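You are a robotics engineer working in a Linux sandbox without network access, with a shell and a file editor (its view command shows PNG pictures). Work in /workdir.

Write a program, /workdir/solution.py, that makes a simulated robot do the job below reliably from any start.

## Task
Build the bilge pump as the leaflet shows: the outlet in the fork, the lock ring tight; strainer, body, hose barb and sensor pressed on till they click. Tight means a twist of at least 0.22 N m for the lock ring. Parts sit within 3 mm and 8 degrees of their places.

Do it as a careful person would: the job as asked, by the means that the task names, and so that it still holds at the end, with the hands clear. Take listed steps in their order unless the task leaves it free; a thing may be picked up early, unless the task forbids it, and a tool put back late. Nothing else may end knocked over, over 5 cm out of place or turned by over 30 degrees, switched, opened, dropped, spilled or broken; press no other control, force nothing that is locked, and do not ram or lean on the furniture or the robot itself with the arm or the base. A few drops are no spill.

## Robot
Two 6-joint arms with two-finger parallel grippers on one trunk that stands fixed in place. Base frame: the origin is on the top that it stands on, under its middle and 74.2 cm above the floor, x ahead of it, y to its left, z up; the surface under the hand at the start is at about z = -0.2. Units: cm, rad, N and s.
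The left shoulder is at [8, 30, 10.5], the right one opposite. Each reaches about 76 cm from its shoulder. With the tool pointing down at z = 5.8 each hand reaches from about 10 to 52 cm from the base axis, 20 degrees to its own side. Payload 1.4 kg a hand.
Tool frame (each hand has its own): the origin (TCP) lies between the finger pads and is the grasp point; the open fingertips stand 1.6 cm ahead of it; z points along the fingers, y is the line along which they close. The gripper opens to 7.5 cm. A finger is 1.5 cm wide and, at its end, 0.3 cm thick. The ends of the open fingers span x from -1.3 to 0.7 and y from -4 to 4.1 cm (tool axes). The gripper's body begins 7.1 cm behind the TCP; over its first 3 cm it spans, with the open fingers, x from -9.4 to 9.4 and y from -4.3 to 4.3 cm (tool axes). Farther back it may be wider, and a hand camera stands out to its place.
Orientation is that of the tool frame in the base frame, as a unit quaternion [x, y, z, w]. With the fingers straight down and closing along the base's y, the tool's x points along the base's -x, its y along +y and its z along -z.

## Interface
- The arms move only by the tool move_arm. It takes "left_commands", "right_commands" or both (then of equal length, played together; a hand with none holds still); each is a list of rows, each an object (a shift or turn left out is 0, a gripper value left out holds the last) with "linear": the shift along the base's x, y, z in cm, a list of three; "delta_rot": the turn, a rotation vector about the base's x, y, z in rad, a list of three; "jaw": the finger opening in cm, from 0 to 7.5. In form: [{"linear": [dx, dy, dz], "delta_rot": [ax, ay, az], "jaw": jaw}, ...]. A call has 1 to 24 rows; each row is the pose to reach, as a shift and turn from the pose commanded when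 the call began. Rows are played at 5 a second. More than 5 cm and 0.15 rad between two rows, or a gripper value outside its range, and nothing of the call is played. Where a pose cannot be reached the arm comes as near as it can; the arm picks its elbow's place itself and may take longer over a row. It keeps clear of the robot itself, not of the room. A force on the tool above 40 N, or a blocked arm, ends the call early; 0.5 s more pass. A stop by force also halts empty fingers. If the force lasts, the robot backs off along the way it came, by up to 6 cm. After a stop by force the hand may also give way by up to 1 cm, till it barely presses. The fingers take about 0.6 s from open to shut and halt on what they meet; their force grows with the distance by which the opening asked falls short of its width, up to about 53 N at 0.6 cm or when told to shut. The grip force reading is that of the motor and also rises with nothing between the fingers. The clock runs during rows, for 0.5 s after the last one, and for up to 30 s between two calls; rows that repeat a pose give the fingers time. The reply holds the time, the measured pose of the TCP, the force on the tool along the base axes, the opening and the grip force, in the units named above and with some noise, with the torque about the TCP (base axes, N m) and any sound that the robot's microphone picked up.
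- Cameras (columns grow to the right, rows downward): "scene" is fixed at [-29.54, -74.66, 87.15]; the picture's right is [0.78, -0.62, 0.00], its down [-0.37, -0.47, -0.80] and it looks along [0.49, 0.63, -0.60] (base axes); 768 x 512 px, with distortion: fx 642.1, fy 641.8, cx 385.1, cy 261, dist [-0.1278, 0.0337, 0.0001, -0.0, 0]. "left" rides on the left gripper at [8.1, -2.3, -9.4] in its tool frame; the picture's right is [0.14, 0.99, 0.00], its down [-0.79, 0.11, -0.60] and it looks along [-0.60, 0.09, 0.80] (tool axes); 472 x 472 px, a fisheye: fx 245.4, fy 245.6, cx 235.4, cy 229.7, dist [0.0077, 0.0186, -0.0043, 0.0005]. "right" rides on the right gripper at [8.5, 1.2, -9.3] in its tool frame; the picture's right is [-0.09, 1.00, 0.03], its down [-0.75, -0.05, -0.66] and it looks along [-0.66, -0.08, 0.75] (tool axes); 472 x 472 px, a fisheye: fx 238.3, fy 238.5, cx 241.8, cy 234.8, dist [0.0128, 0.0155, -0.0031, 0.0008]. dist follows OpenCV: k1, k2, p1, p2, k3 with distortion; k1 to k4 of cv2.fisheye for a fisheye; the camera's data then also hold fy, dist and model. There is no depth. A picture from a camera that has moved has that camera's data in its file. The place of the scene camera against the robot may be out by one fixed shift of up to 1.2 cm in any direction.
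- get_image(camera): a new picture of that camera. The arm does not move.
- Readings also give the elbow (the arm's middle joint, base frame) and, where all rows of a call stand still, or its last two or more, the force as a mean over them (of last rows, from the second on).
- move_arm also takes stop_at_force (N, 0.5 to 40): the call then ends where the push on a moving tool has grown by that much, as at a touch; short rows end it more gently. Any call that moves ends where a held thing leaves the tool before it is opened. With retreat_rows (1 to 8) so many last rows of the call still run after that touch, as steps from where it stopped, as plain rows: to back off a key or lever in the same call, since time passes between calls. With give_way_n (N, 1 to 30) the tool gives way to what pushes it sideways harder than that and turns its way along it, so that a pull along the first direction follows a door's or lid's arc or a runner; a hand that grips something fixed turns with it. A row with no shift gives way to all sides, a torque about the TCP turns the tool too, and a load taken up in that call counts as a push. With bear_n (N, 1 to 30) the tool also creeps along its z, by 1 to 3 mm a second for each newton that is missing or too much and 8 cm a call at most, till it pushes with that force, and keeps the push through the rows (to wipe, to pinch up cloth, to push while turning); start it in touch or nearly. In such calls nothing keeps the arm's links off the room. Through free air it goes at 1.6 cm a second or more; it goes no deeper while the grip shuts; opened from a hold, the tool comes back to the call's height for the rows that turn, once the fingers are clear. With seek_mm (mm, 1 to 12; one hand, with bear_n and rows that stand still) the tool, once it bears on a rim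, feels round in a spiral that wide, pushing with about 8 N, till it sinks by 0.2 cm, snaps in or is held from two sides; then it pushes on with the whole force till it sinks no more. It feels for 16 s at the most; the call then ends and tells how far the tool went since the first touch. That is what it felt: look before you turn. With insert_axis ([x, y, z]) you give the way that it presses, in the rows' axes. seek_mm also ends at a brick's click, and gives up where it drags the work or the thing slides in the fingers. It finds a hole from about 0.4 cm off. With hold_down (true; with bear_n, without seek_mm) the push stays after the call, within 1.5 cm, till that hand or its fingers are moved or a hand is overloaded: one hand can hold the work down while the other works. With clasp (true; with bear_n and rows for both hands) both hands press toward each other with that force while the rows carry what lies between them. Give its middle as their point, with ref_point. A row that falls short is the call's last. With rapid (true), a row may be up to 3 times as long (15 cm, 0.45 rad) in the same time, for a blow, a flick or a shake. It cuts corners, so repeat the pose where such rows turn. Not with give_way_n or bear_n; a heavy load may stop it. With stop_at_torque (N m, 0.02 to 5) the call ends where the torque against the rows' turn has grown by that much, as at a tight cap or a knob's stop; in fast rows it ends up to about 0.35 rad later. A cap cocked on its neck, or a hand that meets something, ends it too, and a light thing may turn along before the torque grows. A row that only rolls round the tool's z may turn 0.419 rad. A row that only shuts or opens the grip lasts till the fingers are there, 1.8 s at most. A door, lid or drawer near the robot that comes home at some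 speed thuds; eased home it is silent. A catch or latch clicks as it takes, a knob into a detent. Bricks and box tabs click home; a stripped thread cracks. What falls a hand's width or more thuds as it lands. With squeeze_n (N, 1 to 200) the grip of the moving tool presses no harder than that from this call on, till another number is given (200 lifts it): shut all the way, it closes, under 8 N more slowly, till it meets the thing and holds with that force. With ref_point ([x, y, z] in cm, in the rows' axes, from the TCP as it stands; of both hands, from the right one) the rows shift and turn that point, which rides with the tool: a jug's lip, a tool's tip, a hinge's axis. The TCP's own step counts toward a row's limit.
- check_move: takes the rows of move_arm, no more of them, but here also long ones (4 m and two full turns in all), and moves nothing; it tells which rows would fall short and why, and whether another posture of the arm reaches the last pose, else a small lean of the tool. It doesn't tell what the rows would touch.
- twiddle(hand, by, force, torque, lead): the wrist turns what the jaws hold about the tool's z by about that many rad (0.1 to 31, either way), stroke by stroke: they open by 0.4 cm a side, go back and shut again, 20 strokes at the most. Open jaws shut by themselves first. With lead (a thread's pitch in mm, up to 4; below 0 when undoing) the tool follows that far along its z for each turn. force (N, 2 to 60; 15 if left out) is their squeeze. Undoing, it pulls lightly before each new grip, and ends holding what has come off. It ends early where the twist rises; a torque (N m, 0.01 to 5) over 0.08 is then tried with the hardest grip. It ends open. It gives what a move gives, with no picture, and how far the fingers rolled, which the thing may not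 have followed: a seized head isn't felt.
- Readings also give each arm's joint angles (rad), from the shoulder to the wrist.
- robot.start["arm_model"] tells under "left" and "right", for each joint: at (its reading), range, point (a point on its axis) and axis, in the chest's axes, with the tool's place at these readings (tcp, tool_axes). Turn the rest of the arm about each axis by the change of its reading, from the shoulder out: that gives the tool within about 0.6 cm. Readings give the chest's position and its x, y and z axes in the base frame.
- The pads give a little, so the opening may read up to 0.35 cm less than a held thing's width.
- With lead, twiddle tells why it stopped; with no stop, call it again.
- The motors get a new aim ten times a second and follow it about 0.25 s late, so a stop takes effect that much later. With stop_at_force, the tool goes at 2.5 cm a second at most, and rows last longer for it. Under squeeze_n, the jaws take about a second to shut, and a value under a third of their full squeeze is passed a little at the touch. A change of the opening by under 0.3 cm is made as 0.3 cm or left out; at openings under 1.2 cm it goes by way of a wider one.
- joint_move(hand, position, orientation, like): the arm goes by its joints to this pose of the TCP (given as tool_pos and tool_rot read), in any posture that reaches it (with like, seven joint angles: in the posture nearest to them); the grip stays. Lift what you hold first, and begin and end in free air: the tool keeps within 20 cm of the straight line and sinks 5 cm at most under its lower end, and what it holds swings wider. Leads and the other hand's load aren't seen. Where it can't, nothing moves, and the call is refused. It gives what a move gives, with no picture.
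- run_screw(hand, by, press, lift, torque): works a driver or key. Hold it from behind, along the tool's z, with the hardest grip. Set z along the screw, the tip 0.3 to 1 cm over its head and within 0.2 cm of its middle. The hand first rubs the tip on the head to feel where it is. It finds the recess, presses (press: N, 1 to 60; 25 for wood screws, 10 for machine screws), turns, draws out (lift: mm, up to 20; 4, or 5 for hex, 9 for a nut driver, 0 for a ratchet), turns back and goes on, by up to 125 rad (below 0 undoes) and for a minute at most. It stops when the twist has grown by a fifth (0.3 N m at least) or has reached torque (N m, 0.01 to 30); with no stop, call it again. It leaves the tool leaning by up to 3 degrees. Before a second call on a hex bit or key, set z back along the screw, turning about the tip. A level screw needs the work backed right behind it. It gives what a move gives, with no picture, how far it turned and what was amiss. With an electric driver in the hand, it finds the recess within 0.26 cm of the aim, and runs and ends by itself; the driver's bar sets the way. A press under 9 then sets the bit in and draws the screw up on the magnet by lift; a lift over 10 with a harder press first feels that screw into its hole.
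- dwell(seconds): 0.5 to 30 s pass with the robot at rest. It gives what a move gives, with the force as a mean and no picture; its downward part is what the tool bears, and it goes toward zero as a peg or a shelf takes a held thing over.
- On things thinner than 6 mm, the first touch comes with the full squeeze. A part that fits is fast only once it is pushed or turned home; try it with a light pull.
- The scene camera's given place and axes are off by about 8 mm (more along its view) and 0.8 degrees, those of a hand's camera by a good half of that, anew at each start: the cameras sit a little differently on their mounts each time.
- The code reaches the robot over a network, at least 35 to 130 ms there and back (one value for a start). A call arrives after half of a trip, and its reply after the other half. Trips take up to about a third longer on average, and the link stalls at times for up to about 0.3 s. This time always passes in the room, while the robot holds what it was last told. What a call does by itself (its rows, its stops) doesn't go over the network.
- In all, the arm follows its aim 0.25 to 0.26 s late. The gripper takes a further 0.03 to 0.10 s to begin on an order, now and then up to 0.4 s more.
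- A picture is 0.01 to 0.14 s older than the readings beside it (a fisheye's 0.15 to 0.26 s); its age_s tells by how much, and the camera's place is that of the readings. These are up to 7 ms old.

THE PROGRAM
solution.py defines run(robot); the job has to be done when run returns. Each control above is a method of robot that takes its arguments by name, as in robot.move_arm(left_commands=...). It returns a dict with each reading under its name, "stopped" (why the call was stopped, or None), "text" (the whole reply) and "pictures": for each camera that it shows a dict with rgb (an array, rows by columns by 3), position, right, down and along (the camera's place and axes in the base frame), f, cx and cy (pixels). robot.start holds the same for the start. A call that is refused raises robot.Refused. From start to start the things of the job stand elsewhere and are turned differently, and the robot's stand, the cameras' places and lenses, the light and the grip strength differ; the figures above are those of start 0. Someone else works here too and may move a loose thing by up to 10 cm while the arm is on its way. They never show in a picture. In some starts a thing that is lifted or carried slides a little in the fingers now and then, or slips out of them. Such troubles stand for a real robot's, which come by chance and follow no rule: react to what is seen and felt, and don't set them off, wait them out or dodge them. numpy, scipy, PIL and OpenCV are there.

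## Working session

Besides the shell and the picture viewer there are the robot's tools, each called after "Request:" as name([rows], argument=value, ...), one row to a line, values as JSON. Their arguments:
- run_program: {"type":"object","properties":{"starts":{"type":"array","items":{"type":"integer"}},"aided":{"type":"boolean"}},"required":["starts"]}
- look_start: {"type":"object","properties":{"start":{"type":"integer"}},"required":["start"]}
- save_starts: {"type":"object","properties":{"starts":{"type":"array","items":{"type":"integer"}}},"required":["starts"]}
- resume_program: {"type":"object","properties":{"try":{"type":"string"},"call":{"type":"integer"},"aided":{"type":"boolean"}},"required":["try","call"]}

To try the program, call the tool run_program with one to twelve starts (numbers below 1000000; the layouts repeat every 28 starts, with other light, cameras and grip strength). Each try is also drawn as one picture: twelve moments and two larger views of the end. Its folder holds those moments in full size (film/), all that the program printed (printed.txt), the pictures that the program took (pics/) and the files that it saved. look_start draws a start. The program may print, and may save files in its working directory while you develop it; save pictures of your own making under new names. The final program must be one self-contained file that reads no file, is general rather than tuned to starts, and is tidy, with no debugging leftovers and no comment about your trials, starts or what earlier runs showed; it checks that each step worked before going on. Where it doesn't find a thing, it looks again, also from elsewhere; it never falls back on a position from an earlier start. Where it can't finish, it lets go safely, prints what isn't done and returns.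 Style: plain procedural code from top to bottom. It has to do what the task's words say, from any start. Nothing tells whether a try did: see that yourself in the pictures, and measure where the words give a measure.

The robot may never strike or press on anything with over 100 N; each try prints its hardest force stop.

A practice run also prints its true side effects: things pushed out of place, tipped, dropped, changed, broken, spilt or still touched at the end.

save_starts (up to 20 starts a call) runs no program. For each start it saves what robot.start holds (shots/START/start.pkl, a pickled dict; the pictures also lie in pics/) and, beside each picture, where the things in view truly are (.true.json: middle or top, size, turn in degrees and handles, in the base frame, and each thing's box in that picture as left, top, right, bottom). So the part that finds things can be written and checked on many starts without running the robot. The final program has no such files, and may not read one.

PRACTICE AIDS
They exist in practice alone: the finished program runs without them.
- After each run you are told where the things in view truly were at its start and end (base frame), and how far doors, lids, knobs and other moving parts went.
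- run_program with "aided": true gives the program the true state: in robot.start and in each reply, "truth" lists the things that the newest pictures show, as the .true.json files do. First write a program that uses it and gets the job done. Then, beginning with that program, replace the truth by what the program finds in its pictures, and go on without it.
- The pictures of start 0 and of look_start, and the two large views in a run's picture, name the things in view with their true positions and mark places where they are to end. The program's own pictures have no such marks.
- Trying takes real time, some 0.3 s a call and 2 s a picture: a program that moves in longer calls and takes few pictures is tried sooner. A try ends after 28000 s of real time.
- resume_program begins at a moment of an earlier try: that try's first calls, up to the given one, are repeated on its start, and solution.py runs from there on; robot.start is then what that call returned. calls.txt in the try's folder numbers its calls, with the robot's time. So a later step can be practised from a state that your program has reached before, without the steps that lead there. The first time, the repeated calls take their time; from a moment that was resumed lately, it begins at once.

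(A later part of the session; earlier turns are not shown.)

```bash
cd /workdir && wc -l src/*.py && cat src/00_head.py src/70_motion.py
```

```text
   10 src/00_head.py
   56 src/10_geometry.py
  112 src/20_solids.py
   66 src/30_shapes.py
  142 src/40_kinematics.py
  194 src/50_vision.py
  223 src/60_scene.py
  205 src/70_motion.py
  156 src/75_planning.py
  444 src/80_steps.py
 1608 total
import itertools
import time
from types import SimpleNamespace

import cv2
import numpy as np
from numpy.linalg import inv
from scipy.spatial import ConvexHull
from scipy.spatial.transform import Rotation

# ---------------------------------------------------------------- moving the arms
# A joint follows its aim only once the aim leads by its friction, and pushes back like a spring.

FRICTION = np.array([0.0042, 0.012, 0.0085, 0.0095, 0.0095, 0.0075])
DROOP = np.array([0, -0.0025, -0.001, 0, 0, 0])
STIFFNESS = np.array([80, 80, 80, 10, 10, 10]) * 100.0  # N cm / rad
ROOM = 0.04  # rad kept from the joints' limits


class Setback(Exception):
    """A step went wrong and may be tried again."""


def note(job, reply):
    """Takes over the readings of a reply."""
    job.reply = reply
    job.clicks += "snap" in str(reply.get("heard")) or "click" in str(reply.get("heard"))
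    for arm in job.arms:
        q = np.array(reply[arm.name + "_joint angles"])[JOINTS]
        T, J = forward(arm, q)
        q += np.linalg.pinv(J[:3]) @ (reply[arm.name + "_tool_pos"] - T[:3, 3])
        arm.play, arm.q = np.clip(arm.play + (q - arm.q) / 0.003, -1, 1), q
        arm.jaw = reply[arm.name + "_gripper_width"]
    debug_reply(job, reply)


def rows_for(arm, aims, jaw=None):
    origin, rows = forward(arm, arm.aim)[0], []
    for aim in aims:
        T = forward(arm, aim)[0]
        rows.append({"linear": (T - origin)[:3, 3].tolist(), "delta_rot": untwist(T @ inv(origin))[3:].tolist()})
        if jaw is not None:
            rows[-1]["jaw"] = float(np.clip(jaw, 0, 7.5))
    return rows


def in_steps(arm, waypoints, pace):
    """The way through these joint angles, in steps of at most pace cm."""
    path = []
    for a, b in zip(waypoints, waypoints[1:]):
        speeds = np.array([forward(arm, q)[1] @ (b - a) for q in (a, (a + b) / 2, b)])
        count = max(np.linalg.norm(speeds[:, :3], axis=1).max() / pace, np.linalg.norm(speeds[:, 3:], axis=1).max() / 0.135)
        path += list(np.linspace(a, b, int(count) + 2)[1:])
    return path


def play(job, arm, aims, jaw=None, **options):
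    """Plays joint aims as rows."""
    aims = in_steps(arm, [arm.aim] + [np.clip(aim, arm.limits[:, 0] + 0.005, arm.limits[:, 1] - 0.005) for aim in aims], 4.5)
    for first in range(0, len(aims), 24):
        chunk = aims[first:first + 24]
        reply = job.robot.move_arm(**{arm.name + "_commands": rows_for(arm, chunk, jaw)}, **options)
        arm.aim = chunk[-1]
        note(job, reply)
        if job.reply["stopped"] or any("out of reach" in key for key in job.reply):
            if "left the tool" not in str(reply["stopped"]):
                job.mishaps.append(true_tool(arm, job.estimate, aims[-1], 0))
            arm.aim = arm.q.copy()
            raise Setback(job.reply["stopped"] or "the arm fell short")


def follow(job, arm, waypoints, pace=4.0, jaw=None):
    """Moves through these joint angles, leading each joint by its friction."""
    aims, lead, last = [], np.zeros(6), arm.q
    for goal in waypoints:
        lead = np.clip((goal - last) / 0.002, -1, 1)
        aims += [q + DROOP + lead * FRICTION for q in in_steps(arm, [last, goal], pace)]
        last = goal
    play(job, arm, aims, jaw)
    if np.linalg.norm((forward(arm, last)[0] - forward(arm, arm.q)[0])[:3, 3]) > 1.3:
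        job.mishaps.append(true_tool(arm, job.estimate, last, 0))
        relax(job, arm)
        raise Setback("the hand is blocked")


def posture(job, arm, T):
    q = joints_for(job, arm, T, arm.play)
    if joint_room(arm, q) < 0:
        raise Setback("a pose is out of reach")
    return q


def reach(job, arm, T, pace=1.6, jaw=None):
    """Moves the tool in a straight line."""
    here = tool_pose(job, arm)
    way = untwist(inv(here) @ T)
    poses = [here @ twist(way * k) for k in np.linspace(0, 1, int(np.linalg.norm(way * [1, 1, 1, 11.3, 11.3, 11.3]) / 1.5) + 2)[1:]]
    follow(job, arm, [posture(job, arm, U) for U in poses], pace, jaw)


def line_up(job, arm, point, target, height, tolerance):
    """Brings a point of the tool to where the shoulder alone will lower it by height onto the target.
    Only the three big joints move, each only while it is off, so that the wrist stays exactly as it is."""
    ways = np.zeros(3)
    for _ in range(7):
        T, J = tool_pose(job, arm), forward(arm, arm.q)[1][:, :3]
        levers = J[:3] + np.cross(J[3:].T, T[:3, :3] @ point).T
        turns = np.linalg.solve(levers, target - apply(T, point)) + [0, height / levers[2, 1], 0]
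        last, ways = ways, np.sign(turns) * (np.linalg.norm(levers * turns, axis=0) > [tolerance, 0.12, 1.3 * tolerance])
        debug("   settle", np.linalg.norm(levers, axis=0) * turns)
        if not ways.any():
            return
        leads = np.where(ways == last, (arm.aim - arm.q - DROOP)[:3], ways * FRICTION[:3])
        play(job, arm, [arm.q + DROOP + np.r_[np.abs(ways) * (turns + np.clip(leads, -0.02, 0.02)), 0, 0, 0]])


def dip(job, arm, depth):
    """Lowers the tool by the shoulder alone."""
    turn = -depth / forward(arm, arm.q)[1][2, 1]
    play(job, arm, [arm.q + DROOP + np.eye(6)[1] * (k * turn + np.sign(turn) * FRICTION[1]) for k in (0.5, 1)])


def pushing(arm, q, point, force):
    """The aim at which this point of the tool, held at the joint angles q, pushes with this force."""
    T, J = forward(arm, q)
    return q + DROOP + J.T @ np.r_[force, np.cross(T[:3, :3] @ point, force)] / STIFFNESS


def relax(job, arm):
    play(job, arm, [arm.q + DROOP])


def grip(job, arm, jaw, squeeze=200):
    play(job, arm, [arm.aim] * 2, jaw, squeeze_n=squeeze)


def take_picture(job, arm):
    time.sleep(0.25)  # a picture is that much older than its readings
    return dict(job.robot.get_image(camera=arm.name)["pictures"][arm.name], play=arm.play)


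def look(job, arm):
    return make_view(arm, take_picture(job, arm))


def hand_points(arm, jaw):
    """Points on the outside of the fingers, the gripper's body and the camera, in the tool frame."""
    points = [(x, side * (jaw / 2 + y * (0.3 + 0.7 * (x - far) / (0.65 - far))), z) for side in (-1, 1)
              for z, far, y in ((1.5, -0.55, 0.3), (0.3, -1.7, 0.5), (-1, -2.9, 0.75), (-2.8, -4.7, 1.6), (-4.6, -6.5, 2.5))
              for x in np.linspace(far, 0.65, 4)]
    points += list(itertools.product((-9.4, -6, -3, 0.4), (-5, -1.7, 1.7, 5), (-5.8, -8, -10)))
    points += list(itertools.product((-8.5, -0.5), (-3.5, 0, 3.5), (-13, -17, -21)))
    return np.vstack([points, arm.mount[:3, 3] + list(itertools.product((-1.5, 2.5), (-2, 2), (-2.5, 1.5)))])


def crowding(maps, points):
    """For each of the MARGINS, how deep the points would dip into things."""
    return np.maximum(maps[(slice(None),) + cells(points)] - points[:, 2], 0).max(1)


def raised(arm, q, height):
    """A posture like q with the tool at this height, leaning forward and nearer to mid reach as far as that takes."""
    T = forward(arm, q)[0]
    if T[2, 3] >= height:
        return q
    outward = (T[:3, 3] - arm.points[0]) * [1, 1, 0]
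    step = unit(outward) * (1 if np.linalg.norm(outward) < 18 else -0.5)
    for k in range(12):
        R = rot(np.cross(unit(outward), [0, 0, 0.04 * k])) @ T[:3, :3]
        high = inverse(arm, pose(R, np.r_[T[:2, 3], height] + k * step))
        if joint_room(arm, high) > ROOM and self_room(arm, high) > 2:
            return high
    return raised(arm, q, height - 2)


def reachable(job, arm, T):
    """Asks the robot whether the tool can get to this pose, and notes the pose as a mishap if not."""
    park(job, but=arm)
    goal = posture(job, arm, T)
    high = raised(arm, goal, 14)
    aims = np.r_[np.linspace(arm.aim, high, 11)[1:], np.linspace(high, goal, 5)[1:]]
    reply = job.robot.check_move(**{arm.name + "_commands": rows_for(arm, aims)})
    if arm.name + " hand would fall short" in reply:
        debug("unreachable", T[:3, 3], goal, reply["text"])
        job.mishaps.append(T)
        return False
    return True


def park(job, but=None):
    """Draws the hands back from the work, once the table is mapped."""
    for arm in job.arms:
        if arm is not but and job.clutter is not None and np.abs(arm.q - arm.rest).max() > 0.15:
            travel_joints(job, arm, arm.rest)


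def travel(job, arm, T, jaw=None):
    """Moves the tool to a pose, over everything that stands in the way."""
    park(job, but=arm)
    travel_joints(job, arm, posture(job, arm, T), jaw)


def travel_joints(job, arm, goal, jaw=None):
    points, maps = hand_points(arm, max(arm.jaw, jaw or 0)), height_maps(job, None)
    if arm.held:
        points = np.vstack([points, corners(job, arm.held.name, arm.held.pose)])
    far = np.linalg.norm((forward(arm, goal)[0] - forward(arm, arm.q)[0])[:2, 3]) > 4
    routes = []
    for height in points[:, 2].max() + np.array([8, 11, 14.5] if far else [0, 8, 11, 14.5]):
        waypoints = [raised(arm, arm.q, height), raised(arm, goal, height), goal]
        path = [true_tool(arm, job.estimate, q, 0) for q in in_steps(arm, [arm.q] + waypoints, 2)]
        routes.append((max(crowding(maps, apply(shift(z=-1.5) @ U, points)).sum() for U in path) + 0.02 * height, waypoints))
    follow(job, arm, min(routes, key=lambda route: route[0])[1], jaw=jaw)
```

```bash
cd /workdir && cat src/75_planning.py
```

```text
# ---------------------------------------------------------------- choosing grasps and ways

def part(seat, entry, catch, grips, turns=24, push=None, lean=0.55, wall=0, soft=False):
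    return SimpleNamespace(seat=seat, entry=entry, catch=catch, grips=grips, turns=turns, push=push, lean=lean,
                           wall=wall, soft=soft)


# The parts in the leaflet's order. seat: x and z of its place on the plate; entry: how far above
# that it meets what it goes on; catch: how far above that it stops without a push or a turn;
# grips: height on the part, how far the fingertips reach past that, width there, and the headings
# of the line between the fingers; turns: the number of headings in which it fits; lean: the most
# that the hand may lean; wall: the radius of a ring that is taken by its wall; soft: it squashes.
ROUND = np.arange(24) * np.pi / 12
PARTS = {
    "strainer": part((0, 0.6), 0.33, 0.08, [(1.15, 0.7, 6.0, ROUND)], push="click"),
    "impeller": part((0, 1.4), 1.8, 1.35, [(1.95, 0.65, 1.34, ROUND)], push="tight"),
    "body": part((0, 1.4), 1.0, 0.12, [(4.5, 1.0, 5.2, ROUND[abs(np.sin(ROUND)) > 0.45]), (5.0, 0.7, 5.2, ROUND)],
                 turns=1, push="click"),
    "seal ring": part((0, 7.0), 0.4, 0.3, [(0.33, 0.15, 0.45, ROUND)], lean=0.4, wall=2.42),
    "cartridge": part((0, 5.6), 1.8, 0.05, [(4.2, 1.0, 3.93, ROUND)]),
    "lock ring": part((0, 6.42), 5.6, 0.68, [(1.15, 0.7, 5.95, ROUND)]),
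    "insert": part((OUTLET_X, 5.45), 0.8, 0.05, [(1.85, 0.3, 1.17, ROUND), (0.93, 0.4, 2.3, ROUND)], lean=0.4, soft=True),
    "hose barb": part((OUTLET_X, 5.2), 2.6, 0.15, [(3.1, 0.6, 1.9, ROUND), (0.9, 0.6, 3.19, ROUND)], push="click"),
    "sensor": part((CRADLE_X, 0.6), 0.8, 0.12, [(2.6, 1.0, 3.18, ROUND[::12]), (2.6, 1.0, 5.18, ROUND[6::12])],
                   turns=2, push="click")}
SLACK = 1.6  # cm by which the fingers open wider than a part
NO_WAY = SimpleNamespace(cost=np.inf, grasp=None, goal=None, rest=None)


def seat_pose(job, name):
    x, z = PARTS[name].seat
    return shift(x * job.scale, 0, z * job.scale)


def pose_cost(job, arm, T, jaw, maps, rise):
    """How awkward a tool pose is that must be reached from rise cm above; infinite if it can't be."""
    if np.linalg.norm((T[:3, 3] - arm.points[0])[:2]) > 62:
        return np.inf
    lean, line_of_sight = np.pi - tilt_of(T), np.linspace([0, 0, 2], arm.mount[:3, 3], 9)[4:8]
    cost = crowding(maps, apply(T, hand_points(arm, jaw))) @ [20, 4, 1, 0.15] + 1.5 * lean ** 2 + 0.3 * lean
    cost += crowding(maps, apply(T, line_of_sight) - [0, 0, 1]) @ [2, 0, 1, 0]
    cost += sum(4 * np.exp(-np.square((T - U)[:2] * [3, 3, 3, 0.3]).sum()) for U in job.mishaps)
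    if cost > 12:
        return np.inf
    for U in (shift(z=rise) @ T, T):
        q = joints_for(job, arm, U)
        if joint_room(arm, q) < ROOM or q[2] < 0.35:
            return np.inf
        cost += 0.03 / joint_room(arm, q) + 0.08 * q[5] ** 2 + 2 * max(0.8 - q[2], 0)
        if U[0, 3] < 25:
            cost += 1.5 * max(1.8 - self_room(arm, q), 0) ** 2
    return cost if cost < 25 else np.inf


def fingers_fit(job, name, hold, width, jaw):
    """Whether the fingers can close on a part without meeting another piece of it first."""
    x, y, z = corners(job, name, inv(hold)).T
    swept = (np.abs(y) > width / 2 + 0.3) & (np.abs(y) < jaw / 2 + 0.75 - 0.3 * z)
    return not (swept & (z < 1.55) & (x < 0.75) & (x > 0.87 * z - 1.95)).any()


def grasps(job, name, place, maps):
    """All ways to take a part from this place, the best first."""
    found, wall = [], PARTS[name].wall * job.scale
    leans = [lean for lean in (0, 0.18, 0.36, 0.54, -0.18, -0.36) if abs(lean) < PARTS[name].lean]
    if tilt_of(place) > 0.7:
        leans = (0, 0.3, -0.3, 0.55, -0.55, 0.66, -0.66, 0.76, -0.76)
    for rank, (height, depth, width, yaws) in enumerate(PARTS[name].grips):
        width, jaw = width * job.scale, min(width * job.scale + SLACK, 7.5)
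        for yaw, side in itertools.product(yaws, {-wall, wall}):
            across = np.array([np.cos(yaw), np.sin(yaw), 0])
            pinch, across = side * across + [0, 0, height * job.scale], place[:3, :3] @ across
            for lean in leans if abs(across[2]) < 0.55 else ():
                R = rot([0, 0, heading(across) - np.pi / 2]) @ rot([np.arcsin(across[2]), 0, 0]) @ rot([0, -lean, 0])
                T = pose(R @ DOWN, apply(place, pinch)) @ shift(-0.05, 0, depth - 1.5 - 0.4 * abs(lean))
                for arm in job.arms if fingers_fit(job, name, inv(place) @ T, width, jaw) else ():
                    cost = pose_cost(job, arm, T, jaw, maps, 4.5) + 3 * across[2] ** 2 + rank
                    if cost < np.inf:
                        found.append(SimpleNamespace(arm=arm, hold=inv(place) @ T, pinch=pinch, width=width, jaw=jaw, cost=cost))
    return sorted(found, key=lambda grasp: grasp.cost)


def best_carry(job, options, goals, maps, rise, limit=np.inf):
    """The cheapest pair of one of the grasps and one of the goals, which are pairs of a pose and its cost."""
    best = NO_WAY
    for grasp in options:
        for goal, extra in goals if grasp.cost < min(best.cost - 0.3, limit) else ():
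            if (goal @ grasp.hold)[2, 2] < -0.55:
                cost = grasp.cost + extra + pose_cost(job, grasp.arm, goal @ grasp.hold, grasp.jaw - 0.5, maps, rise)
                if cost < best.cost:
                    best = SimpleNamespace(cost=cost, grasp=grasp, goal=goal, rest=None)
    return best


def carry_to_seat(job, name, place, maps):
    """The best carry from this place to the seat. Where there is none, the cost tells how far off one is."""
    options, turns = grasps(job, name, place, maps), PARTS[name].turns
    seat = plate_pose(job.estimate) @ seat_pose(job, name)
    goals = [(seat @ upright((0, 0, 0), 2 * np.pi * i / turns), 0) for i in range(turns) if tilt_of(place) < 0.7]
    carry = best_carry(job, options[:60], goals, maps, PARTS[name].entry + 1.2)
    if carry.grasp:
        return carry
    cost = min((grasp.cost + 30 * (4 - tilt_of(grasp.hold)) for grasp in options), default=np.inf)
    return SimpleNamespace(cost=cost, grasp=None, goal=None, rest=None)


def free_spots(job, maps):
    """Roomy spots on the table: in reach of each arm, and of both."""
    room = CELL * cv2.distanceTransform(np.uint8(job.bare & (maps[0] < job.estimate[2] + 0.3)), cv2.DIST_L2, 5)
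    reaches = np.array([np.linalg.norm(GRID[..., :2] - arm.points[0, :2], axis=2) for arm in job.arms])
    spots = []
    for reach_ in (reaches[:1], reaches[1:], reaches) * 2:
        merit = (np.minimum(room, 8) - 0.3 * np.maximum(reach_.max(0) - 29, 0) - 0.6 * np.maximum(23 - reach_.min(0), 0)
                 - 0.04 * np.linalg.norm(GRID[..., :2] - job.estimate[:2], axis=2))
        merit[(room < 3.5) | (GRID[..., 0] < 15)] = -99
        for spot in spots:
            merit[np.linalg.norm(GRID[..., :2] - spot[:2], axis=2) < 7] = -99
        if merit.max() > 0:
            spots.append(GRID.reshape(-1, 3)[merit.argmax()] + [0, 0, job.estimate[2]])
    return spots


def carries_to_table(job, name, options, maps, tilt=0.0, turn=0.0):
    """The best carries that leave a part resting in this way on a free spot. It may be let go a little askew."""
    carries = []
    askew = (0, 0.15, 0.3, 0.42) if not tilt and any(tilt_of(grasp.hold) < 2.5 for grasp in options) else (0,)
    for spot, yaws in itertools.product(free_spots(job, maps), ROUND[::2, None] if tilt else [ROUND[::2]]):
        goals = [resting(job, name, spot, yaw, tilt + extra, turn) for yaw in yaws for extra in askew]
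        costs = [crowding(maps, corners(job, name, shift(z=0.2) @ goal)) @ [20, 20, 5, 1] + 6 * (tilt_of(goal) - tilt) ** 2
                 for goal in goals]
        carry = best_carry(job, options[:40], [pair for pair in zip(goals, costs) if pair[1] < 5], maps, 3)
        if carry.grasp:
            carry.rest = carry.goal if tilt else upright(np.r_[carry.goal[:2, 3], spot[2]], heading(carry.goal[:, 0]))
            carries.append(carry)
    return sorted(carries, key=lambda carry: carry.cost)


def next_carry(job, name):
    """Where to take a part next: to its seat, or to a spot from which that is easier."""
    maps, place = height_maps(job, name), job.places[name]
    best = direct = carry_to_seat(job, name, place, maps)
    if direct.cost < 6:
        return direct
    options, turn = grasps(job, name, place, maps), -heading(-place[2]) if tilt_of(place) > 0.7 else 0
    for rest in [(0, turn)] + [rest for rest in RESTS[name] if rest[0] < tilt_of(place) + 0.3]:
        least = direct.cost - 2
        for carry in carries_to_table(job, name, options, maps, *rest):
            if carry.cost < least - 0.5:
                cost = carry.cost + carry_to_seat(job, name, carry.rest, maps).cost
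                if cost < least:
                    least, best = cost, carry
        if best.grasp and best.grasp.cost < 4:
            break
    return best
```

```bash
cd /workdir && cat src/80_steps.py
```

```text
# ---------------------------------------------------------------- looking round

# Poses of the left arm: distance from its foot, bearing, height, lean and roll. The right one mirrors them.
SURVEY = [(32, -0.35, 19, 0.35, -0.35), (32, -0.84, 19, 0.35, 0), (24, -0.96, 16, 0.14, 0.7), (19, -1.13, 16, 0.05, -0.44),
          (15, -0.35, 15.5, 0.03, 0), (18, 0.75, 16, 0.05, 0.17), (28, 0.4, 18, 0.3, 0), (28, 0, 17, 0.17, -1.05)]
SECOND_SURVEY = [(30, 0.7, 18, 0.3, 0.6), (34, 0.1, 19, 0.45, 0.3), (34, -0.6, 19, 0.45, 0.7), (30, -1.0, 18, 0.3, -0.9),
                 (22, -0.6, 16, 0.1, -1.7), (20, -1.2, 16, 0.05, 1.4), (26, -0.2, 16, 0.1, 1.7)]
REST = (20, 0.25, 17, 0.12, 0)


def survey_joints(arm, distance, bearing, height, lean, roll):
    T = upright(arm.points[0] * [1, 1, 0], bearing * arm.side) @ pose(rot([0, -lean, 0]), (distance, 0, height))
    return inverse(arm, T @ pose(rot([0, 0, roll * arm.side]) @ DOWN))


def look_round(job, arm, stops):
    """Views of the table from above, with the hand's camera."""
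    park(job)
    pictures = []
    for stop in stops:
        follow(job, arm, [survey_joints(arm, *stop)], jaw=7.5)
        pictures.append(take_picture(job, arm))
    follow(job, arm, [arm.rest])
    if arm.wood is None:
        calibrate_camera(arm, pictures)
    return [make_view(arm, picture) for picture in pictures]


def survey(job):
    """Finds the plate and the parts, and maps the table."""
    views = [view for arm in job.arms for view in look_round(job, arm, SURVEY)]
    if not find_plate(job, views):
        views += [view for arm in job.arms for view in look_round(job, arm, SECOND_SURVEY)]
        if not find_plate(job, views):
            raise Setback("the plate is not to be seen")
    for name in ("cartridge", "sensor", "strainer", "body", "lock ring", "seal ring", "insert", "impeller", "hose barb"):
        find_part(job, name, views)
    map_clutter(job, views)


def seek(job, name):
    """Looks for a missing part: from where the hands are, then from one place after another."""
    views = [look(job, arm) for arm in job.arms]
    if find_part(job, name, views, 0.4):
        return
    for stops in (SURVEY, SECOND_SURVEY):
        for arm in job.arms:
            views += look_round(job, arm, stops)
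            if find_part(job, name, views, 0.35):
                return
        if find_part(job, name, views, 0.25, 0.12):
            return
    if not find_part(job, name, views, 0.12, 0.05):
        raise Setback("it is not to be seen")


def sight_part(job, view, name, sigma=0.5):
    """Refines the place of a loose part; tells whether it is still about where it was."""
    place = job.places[name]
    for guess, wobble in ((settled(job, name, place), 0.01), (place, 0.1)):
        found = fit_loose(job, view, name, [guess], sigma, wobble)
        debug_fit("part " + name, view, [(job.shapes[name], found)], found.place[:3, 3] - place[:3, 3], corners(job, name, found.place)[:, 2].min() - job.estimate[2], tilt_of(found.place))
        if found.score > 0.15 and found.edges > 0.52:
            job.places[name] = found.place
            return True
    return False


def check_neighbours(job, view, name):
    """Notes the new place of any other part that has been moved from or to the surroundings of this one."""
    eye = inv(camera_pose(view, job.estimate))
    for other in sorted(set(job.places) - {name}):
        points = apply(eye, corners(job, other, job.places[other])[::8])
        near = np.linalg.norm(job.places[other][:2, 3] - job.places[name][:2, 3]) < 16
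        if near and in_sight(view, view.hand + placed(surroundings(job, other), eye), points, 2).mean() > 0.8:
            place = job.places[other]
            if fit_loose(job, view, other, [place], 0.6).score < 0.1 and not find_part(job, other, [view], 0.3):
                job.places[other] = place


# ---------------------------------------------------------------- taking and putting down

def pick(job, name, grasp):
    """Takes a part with this grasp, after two looks from close above it."""
    arm, planned = grasp.arm, job.places[name]
    travel(job, arm, shift(z=4.5) @ planned @ grasp.hold, 7.5)
    for height, jaw in ((2.2, grasp.jaw), (0.6, None)):
        view = look(job, arm)
        sight_plate(job, view)
        if not sight_part(job, view, name):
            find_part(job, name, [view], 0.25)
            raise Setback("it is no longer where it was")
        if np.linalg.norm(untwist(inv(planned) @ job.places[name]) * [1, 1, 1, 5, 5, 5]) > 2:
            raise Setback("it has moved")
        T = job.places[name] @ grasp.hold
        if jaw:
            check_neighbours(job, view, name)
            if pose_cost(job, arm, T, jaw, height_maps(job, name), 0) > max(grasp.cost + 6, 10):
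                raise Setback("there is no room for the hand")
        reach(job, arm, shift(z=height + 1.6) @ T, jaw=jaw)
        reach(job, arm, shift(z=height) @ T)
    pinch = apply(inv(grasp.hold), grasp.pinch)
    reach(job, arm, shift(z=0.05) @ T, 0.3)
    line_up(job, arm, pinch, apply(T, pinch), 0, 0.1)
    job.handled.add(name)
    for squeeze in (3, 3) if PARTS[name].soft else (200,):
        grip(job, arm, 0, squeeze)
    if PARTS[name].soft and arm.jaw > grasp.width + 0.4:  # caught by its flange
        grip(job, arm, grasp.jaw)
        dip(job, arm, -0.3)
        grip(job, arm, 0, 3)
    debug("gripped", name, arm.jaw, grasp.width, job.reply[arm.name + "_gripper_force"], debug_truth(job, 0, name))
    if abs(arm.jaw - grasp.width) > min(0.6, 0.6 * grasp.width):
        job.mishaps.append(T)
        raise Setback("the fingers did not close on it")
    held = inv(tool_pose(job, arm)) @ job.places.pop(name)
    held = shift(y=-apply(held, grasp.pinch)[1]) @ held
    arm.held = SimpleNamespace(name=name, pose=held, taken=held, pinch=pinch, width=grasp.width, jaw=grasp.jaw)
    reach(job, arm, shift(z=4) @ T)


def sight_held(job, arm, least=0.3):
    """Finds how the part lies in the fingers, and returns the view."""
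    held, view = arm.held, look(job, arm)
    scenery = placed(surroundings(job, held.name), inv(camera_pose(view, job.estimate)))
    A, fits = adjoint(inv(held.taken) @ shift(*held.pinch)), []
    squash = np.clip(1 - arm.jaw / held.width, 0, 0.18) * PARTS[held.name].soft
    shape = placed(job.shapes[held.name], pose(np.eye(3) - squash * np.outer(held.taken[1, :3], held.taken[1, :3])))
    for sigmas in ((0.2, 0.08, 0.2, 0.008, 0.015, 0.015), (0.6, 0.2, 0.6, 0.06, 0.2, 0.1)):
        fits.append(fit(view, shape, [inv(arm.mount) @ held.taken], A @ spread(*sigmas) @ A.T, view.hand, scenery))
    slid = fits[1].score > 1.15 * fits[0].score
    found = fits[int(slid)]
    debug_fit("held " + held.name, view, [(shape, found)], untwist(inv(held.taken) @ arm.mount @ found.pose), arm.jaw, "SLID" * int(slid))
    if found.edges < least or arm.jaw < 0.5 * held.width:
        raise Setback("it is not held as it should be")
    held.pose = arm.mount @ found.pose
    held.taken = held.pose if slid else held.taken
    view.hand = view.hand + placed(shape, found.pose)
    return view


def gap(job, arm, T):
    """How far the held part is above where it would be at the tool pose T."""
    debug("   gap", ((tool_pose(job, arm) - T) @ arm.held.pose)[:3, 3], job.reply[arm.name + "_wrist_force"][2], debug_truth(job, 0, arm.held.name))
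    return ((tool_pose(job, arm) - T) @ arm.held.pose)[2, 3]


def release(job, arm, jaw):
    """Opens the fingers a little, draws them up and opens them wide."""
    relax(job, arm)
    grip(job, arm, jaw)
    arm.held, T = None, tool_pose(job, arm)
    for height in (3, 2, 1):
        if joint_room(arm, joints_for(job, arm, shift(z=height) @ T)) > 0.01:
            reach(job, arm, shift(z=height) @ T)
            break


def put_down(job, arm, goal, rest):
    """Sets the held part on the table at the goal; from there it settles into the pose rest."""
    name = arm.held.name
    travel(job, arm, shift(z=2.5) @ goal @ inv(arm.held.pose))
    sight_plate(job, sight_held(job, arm, 0))
    T = shift(z=job.estimate[2] - corners(job, name, goal)[:, 2].min()) @ goal @ inv(arm.held.pose)
    for height in np.arange(0.5, -1, -0.25):
        reach(job, arm, shift(z=height) @ T)
        if gap(job, arm, T) > height + (0.25 if height < 0.1 else 0.6):
            break
    job.places[name] = rest
    release(job, arm, arm.held.jaw - 0.5)


# ---------------------------------------------------------------- fitting a part

def aim_at_seat(job, arm):
    """The tool pose that puts the held part in its seat, from one picture of both."""
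    name, view = arm.held.name, sight_held(job, arm)
    found = sight_plate(job, view)
    seat = (camera_pose(view, job.estimate) @ found.pose if found else plate_pose(job.estimate)) @ seat_pose(job, name)
    debug_fit("plate", view, [(pump_solids(job), found)], untwist(inv(plate_pose(job.estimate) @ seat_pose(job, name)) @ seat), job.scale)
    debug("   offset", untwist(inv(seat) @ tool_pose(job, arm) @ arm.held.pose)[:3], debug_truth(job, view, name))
    yaw, turns = heading((inv(seat) @ tool_pose(job, arm) @ arm.held.pose)[:, 0]), PARTS[name].turns
    if turns < 3:
        yaw = round(yaw * turns / (2 * np.pi)) * 2 * np.pi / turns
    return seat @ upright((0, 0, 0), yaw) @ inv(arm.held.pose)


def stir(job, arm, T):
    """Rubs the held part round under a light push, ever harder, and tells whether it slipped off the rim that held it up."""
    point, height = arm.held.pose[:3, 3], gap(job, arm, T)
    for force, yaw in ((1.3, 0), (2, 0.025), (2.6, -0.025), (3.1, 0.05), (3.5, -0.05)):
        q = posture(job, arm, shift(z=height) @ T @ arm.held.pose @ upright((0, 0, 0), yaw) @ inv(arm.held.pose))
        forces = [(force * np.cos(angle), force * np.sin(angle), -4) for angle in 3 * force + np.arange(7)]
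        debug("   stir", force)
        play(job, arm, [pushing(arm, q, point, push) for push in forces + [(0, 0, -4)]])
        if np.linalg.norm(apply(tool_pose(job, arm) - T, point)[:2]) > 0.45:
            break
        if gap(job, arm, T) < height - 0.2:
            return True
    return False


def lower(job, arm, T, catch):
    """Lowers the held part to catch above the tool pose T; tells whether it got there."""
    height, step = gap(job, arm, T), 0.55
    while height > catch + 0.15:
        goal = max(height - step, catch - 0.25)
        reach(job, arm, shift(z=goal) @ T, 0.4)
        if gap(job, arm, T) > max(goal + 0.25, catch + 0.15) and (PARTS[arm.held.name].soft or not stir(job, arm, T)):
            return False
        height, step = gap(job, arm, T), 0.8 if goal > 2.5 else 0.55
    return True


def press(job, arm, T):
    """Pushes the held part down ever harder, until it clicks or is home; tells whether it is."""
    point, clicks = arm.held.pose[:3, 3], job.clicks
    start, push = shift(z=-gap(job, arm, T)) @ tool_pose(job, arm), PARTS[arm.held.name].push
    for force in (9, 15, 19, 23, 26, 29, 32):
        play(job, arm, [pushing(arm, posture(job, arm, shift(z=max(gap(job, arm, T), -0.4)) @ start), point, (0, 0, -force))] * 2)
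        if job.clicks > clicks or push == "tight" and gap(job, arm, T) < -0.1:
            break
    follow(job, arm, [posture(job, arm, shift(z=max(gap(job, arm, T), 0)) @ start)])
    return gap(job, arm, T) < 0.2


def holds_fast(job, arm):
    """Whether the held part stays down under a light pull."""
    T = tool_pose(job, arm)
    reach(job, arm, shift(z=0.7) @ T)
    return gap(job, arm, T) < 0.35


def install(job, arm, goal):
    """Brings the held part into its seat and lets go of it."""
    name, clicks = arm.held.name, job.clicks
    entry, catch, push = PARTS[name].entry * job.scale, PARTS[name].catch * job.scale, PARTS[name].push
    travel(job, arm, shift(z=entry + 1.2) @ goal @ inv(arm.held.pose))
    T = aim_at_seat(job, arm)
    for attempt in range(7):
        reach(job, arm, shift(z=entry + 0.4) @ T)
        T = shift(*rot([0, 0, 2.4 * attempt]) @ [0.08 * (attempt > 1), 0, 0]) @ aim_at_seat(job, arm)
        point = arm.held.pose[:3, 3]
        line_up(job, arm, point, apply(shift(z=entry) @ T, point), 0.25, 0.05)
        dip(job, arm, 0.45)
        if not lower(job, arm, T, catch) and not holds_fast(job, arm):
            continue
        home = not push or job.clicks > clicks or press(job, arm, T)
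        if job.clicks > clicks or home and (push != "click" or holds_fast(job, arm)):
            job.places[name] = T @ arm.held.pose
            release(job, arm, arm.held.jaw - 0.5)
            return
    raise Setback("it does not go in")


def seated(job, arm, name, above=0.0):
    """Whether a picture shows the part this far above its seat."""
    view = look(job, arm)
    plate = sight_plate(job, view)
    plate = plate.pose if plate else inv(camera_pose(view, job.estimate)) @ plate_pose(job.estimate)
    seat, scenery = plate @ shift(z=above) @ seat_pose(job, name), placed(pump_solids(job), plate)
    found = fit(view, job.shapes[name], [seat], spread(0.3, 0.3, 0.3, 0.03, 0.03, 0.01), view.hand, scenery)
    error = inv(seat) @ found.pose
    debug_fit("seated " + name, view, [(job.shapes[name], found)], untwist(error), debug_truth(job, view, name))
    job.places[name] = camera_pose(view, job.estimate) @ found.pose
    return found.score > 0.12 and np.linalg.norm(middle(job, name, found.pose - seat)) < 0.3 and tilt_of(error) < 0.12


# ---------------------------------------------------------------- screwing the lock ring down

PITCH, STEP, TIGHT = 0.28, np.pi / 12, 0.5  # cm a turn, rad a move, N m


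def best_stroke(job, ring):
    """The grasp on the ring from which it can be turned farthest, and by how many steps."""
    maps, strokes = height_maps(job, "lock ring"), []
    for grasp in grasps(job, "lock ring", ring, maps):
        costs = [pose_cost(job, grasp.arm, ring @ upright((0, 0, -0.5), -k * STEP) @ grasp.hold, 7.5, maps, 1) for k in range(10)]
        strokes += [(max(costs[:steps + 1]) - 0.3 * steps, steps, grasp) for steps in range(2, 10)]
    cost, steps, grasp = min(strokes, key=lambda stroke: stroke[0], default=(np.inf, 0, None))
    if cost == np.inf:
        raise Setback("there is no room to turn it")
    return grasp, steps


def twisting(arm):
    """The clockwise twist of the wrist beyond its own friction, in N m."""
    return (arm.q[5] - arm.aim[5] - FRICTION[5]) * STIFFNESS[5] / 100


def tighten(job):
    """Turns the lock ring down, stroke by stroke, until it is tight."""
    name, turned = "lock ring", 0
    top = PARTS[name].catch * job.scale - 0.15
    grasp, steps = best_stroke(job, plate_pose(job.estimate) @ shift(z=top) @ seat_pose(job, name))
    arm = grasp.arm

    def at(angle):
        height = max(top - PITCH * (turned + angle) / (2 * np.pi), 0) - 0.1
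        return plate_pose(job.estimate) @ seat_pose(job, name) @ upright((0, 0, height), -angle) @ grasp.hold

    travel(job, arm, shift(z=4.5) @ at(0), 7.5)
    reach(job, arm, shift(z=1.5) @ at(0))
    sight_plate(job, look(job, arm))
    reach(job, arm, at(0))
    while turned < 30:
        grip(job, arm, 0)
        if abs(arm.jaw - grasp.width) > 0.4:
            raise Setback("the fingers did not close on it")
        angle = 0
        while angle < steps * STEP - 0.01 and twisting(arm) < TIGHT:
            angle = min(angle + (STEP if twisting(arm) < 0.35 * TIGHT else STEP / 4), steps * STEP)
            reach(job, arm, at(angle), 4)
            debug("   turn", turned + angle, twisting(arm), job.reply[arm.name + "_torque"][2], untwist(inv(at(angle)) @ tool_pose(job, arm))[:3], debug_truth(job, 0, name))
        if twisting(arm) >= TIGHT:
            release(job, arm, 7.5)
            return arm
        relax(job, arm)
        grip(job, arm, 7.5)
        turned += angle
        follow(job, arm, [posture(job, arm, at(back)) for back in np.linspace(angle, 0, 2 * steps + 1)[1:]])
    raise Setback("its thread does not take")


# ---------------------------------------------------------------- the job

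def in_the_way(job, name, place, margin):
    """The other loose part that is nearest to this one at this place, if it is within the margin."""
    points = corners(job, name, place)[::3, None, :2]
    gaps = {other: np.linalg.norm(corners(job, other, T)[::3, :2] - points, axis=2).min()
            for other, T in job.places.items() if other != name}
    return [other for other in sorted(gaps, key=gaps.get) if gaps[other] < margin]


def feasible(job, name, carry):
    return all(reachable(job, carry.grasp.arm, T @ carry.grasp.hold) for T in (job.places[name], carry.goal))


def move_aside(job, names):
    """Puts the first of these parts that can be moved on a free spot."""
    for name in names:
        maps, place = height_maps(job, name), job.places[name]
        rest = (tilt_of(place), -heading(-place[2])) if tilt_of(place) > 0.7 else (0, 0)
        for carry in carries_to_table(job, name, grasps(job, name, place, maps), height_maps(job, None), *rest):
            if feasible(job, name, carry):
                pick(job, name, carry.grasp)
                put_down(job, carry.grasp.arm, carry.goal, carry.rest)
                return True
    return False


def fit_part(job, name):
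    """One carry of a part towards its seat; tells whether it sits there now."""
    if name not in job.places:
        seek(job, name)
    seat = plate_pose(job.estimate) @ seat_pose(job, name)
    if move_aside(job, in_the_way(job, name, seat, 0.5 if PARTS[name].seat[1] < 2 else 0)):
        return False
    for _ in range(10):
        carry = next_carry(job, name)
        if not carry.grasp or feasible(job, name, carry):
            break
    debug("=====", name, carry.grasp and carry.grasp.arm.name, carry.cost, job.places[name][:3, 3], None if carry.rest is None else (carry.rest[:2, 3], tilt_of(carry.goal)))
    if carry.cost > 10 and move_aside(job, in_the_way(job, name, job.places[name], 3) + in_the_way(job, name, seat, 3)):
        return False
    if not carry.grasp:
        del job.places[name]
        raise Setback("there is no way to take it")
    arm = carry.grasp.arm
    pick(job, name, carry.grasp)
    if carry.rest is not None:
        put_down(job, arm, carry.goal, carry.rest)
        return False
    install(job, arm, carry.goal)
    if name == "lock ring":
        arm = tighten(job)
    if not seated(job, arm, name):
        raise Setback("it does not sit as it should")
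    return True


def free_hand(job, arm):
    """Gets a hand clear after a setback: what it holds goes back on the table."""
    if arm.held and arm.jaw > 0.5 * arm.held.width:
        held = arm.held
        reach(job, arm, shift(z=1.5) @ tool_pose(job, arm))
        grasp = SimpleNamespace(arm=arm, hold=inv(held.pose), jaw=held.jaw, cost=0)
        for rest in [(0, 0)] + RESTS[held.name]:
            for carry in carries_to_table(job, held.name, [grasp], height_maps(job, None), *rest):
                if reachable(job, arm, carry.goal @ grasp.hold):
                    return put_down(job, arm, carry.goal, carry.rest)
    if arm.jaw < 7:
        release(job, arm, min(arm.jaw + 1.2, 7.5))
        grip(job, arm, 7.5)


def recover(job):
    for arm in job.arms:
        for _ in range(3):
            try:
                free_hand(job, arm)
                break
            except (Setback, job.robot.Refused) as setback:
                print("Freeing the", arm.name, "hand:", setback)


def build_in(job, name):
    """Fits a part, trying again after setbacks."""
    for _ in range(12):
        debug_checkpoint(job, name)
        try:
            if fit_part(job, name):
                job.built[name] = seat_pose(job, name)
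                del job.places[name]
                return
        except (Setback, job.robot.Refused) as setback:
            print("The " + name + ":", setback)
            debug("SETBACK", name, setback)
            recover(job)
    raise Setback("the " + name + " could not be fitted")


def run(robot):
    arms = [make_arm(robot.start, name, 5 + i * ERROR_SIGMAS.size) for i, name in enumerate(("left", "right"))]
    for arm in arms:
        arm.rest = survey_joints(arm, *REST)
    sigmas = np.r_[5, 5, 0.8, 0.3, 0.04, ERROR_SIGMAS.ravel(), ERROR_SIGMAS.ravel()]
    job = SimpleNamespace(robot=robot, arms=arms, places={}, built={}, handled=set(), mishaps=[], clicks=0, clutter=None,
                          estimate=np.zeros(len(sigmas)), cov=np.diag(sigmas ** 2))
    job.estimate[2] = -0.4
    set_scale(job)
    debug_resume(job)
    try:
        survey(job)
        for name in PARTS:
            build_in(job, name)
    except (Setback, robot.Refused) as setback:
        print("Stopped:", setback)
    try:
        park(job)
    except (Setback, robot.Refused) as setback:
        print("The hands could not be drawn back:", setback)
    missing = [name for name in PARTS if name not in job.built]
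    print("Not fitted: " + ", ".join(missing) if missing else "The pump is built.")
```

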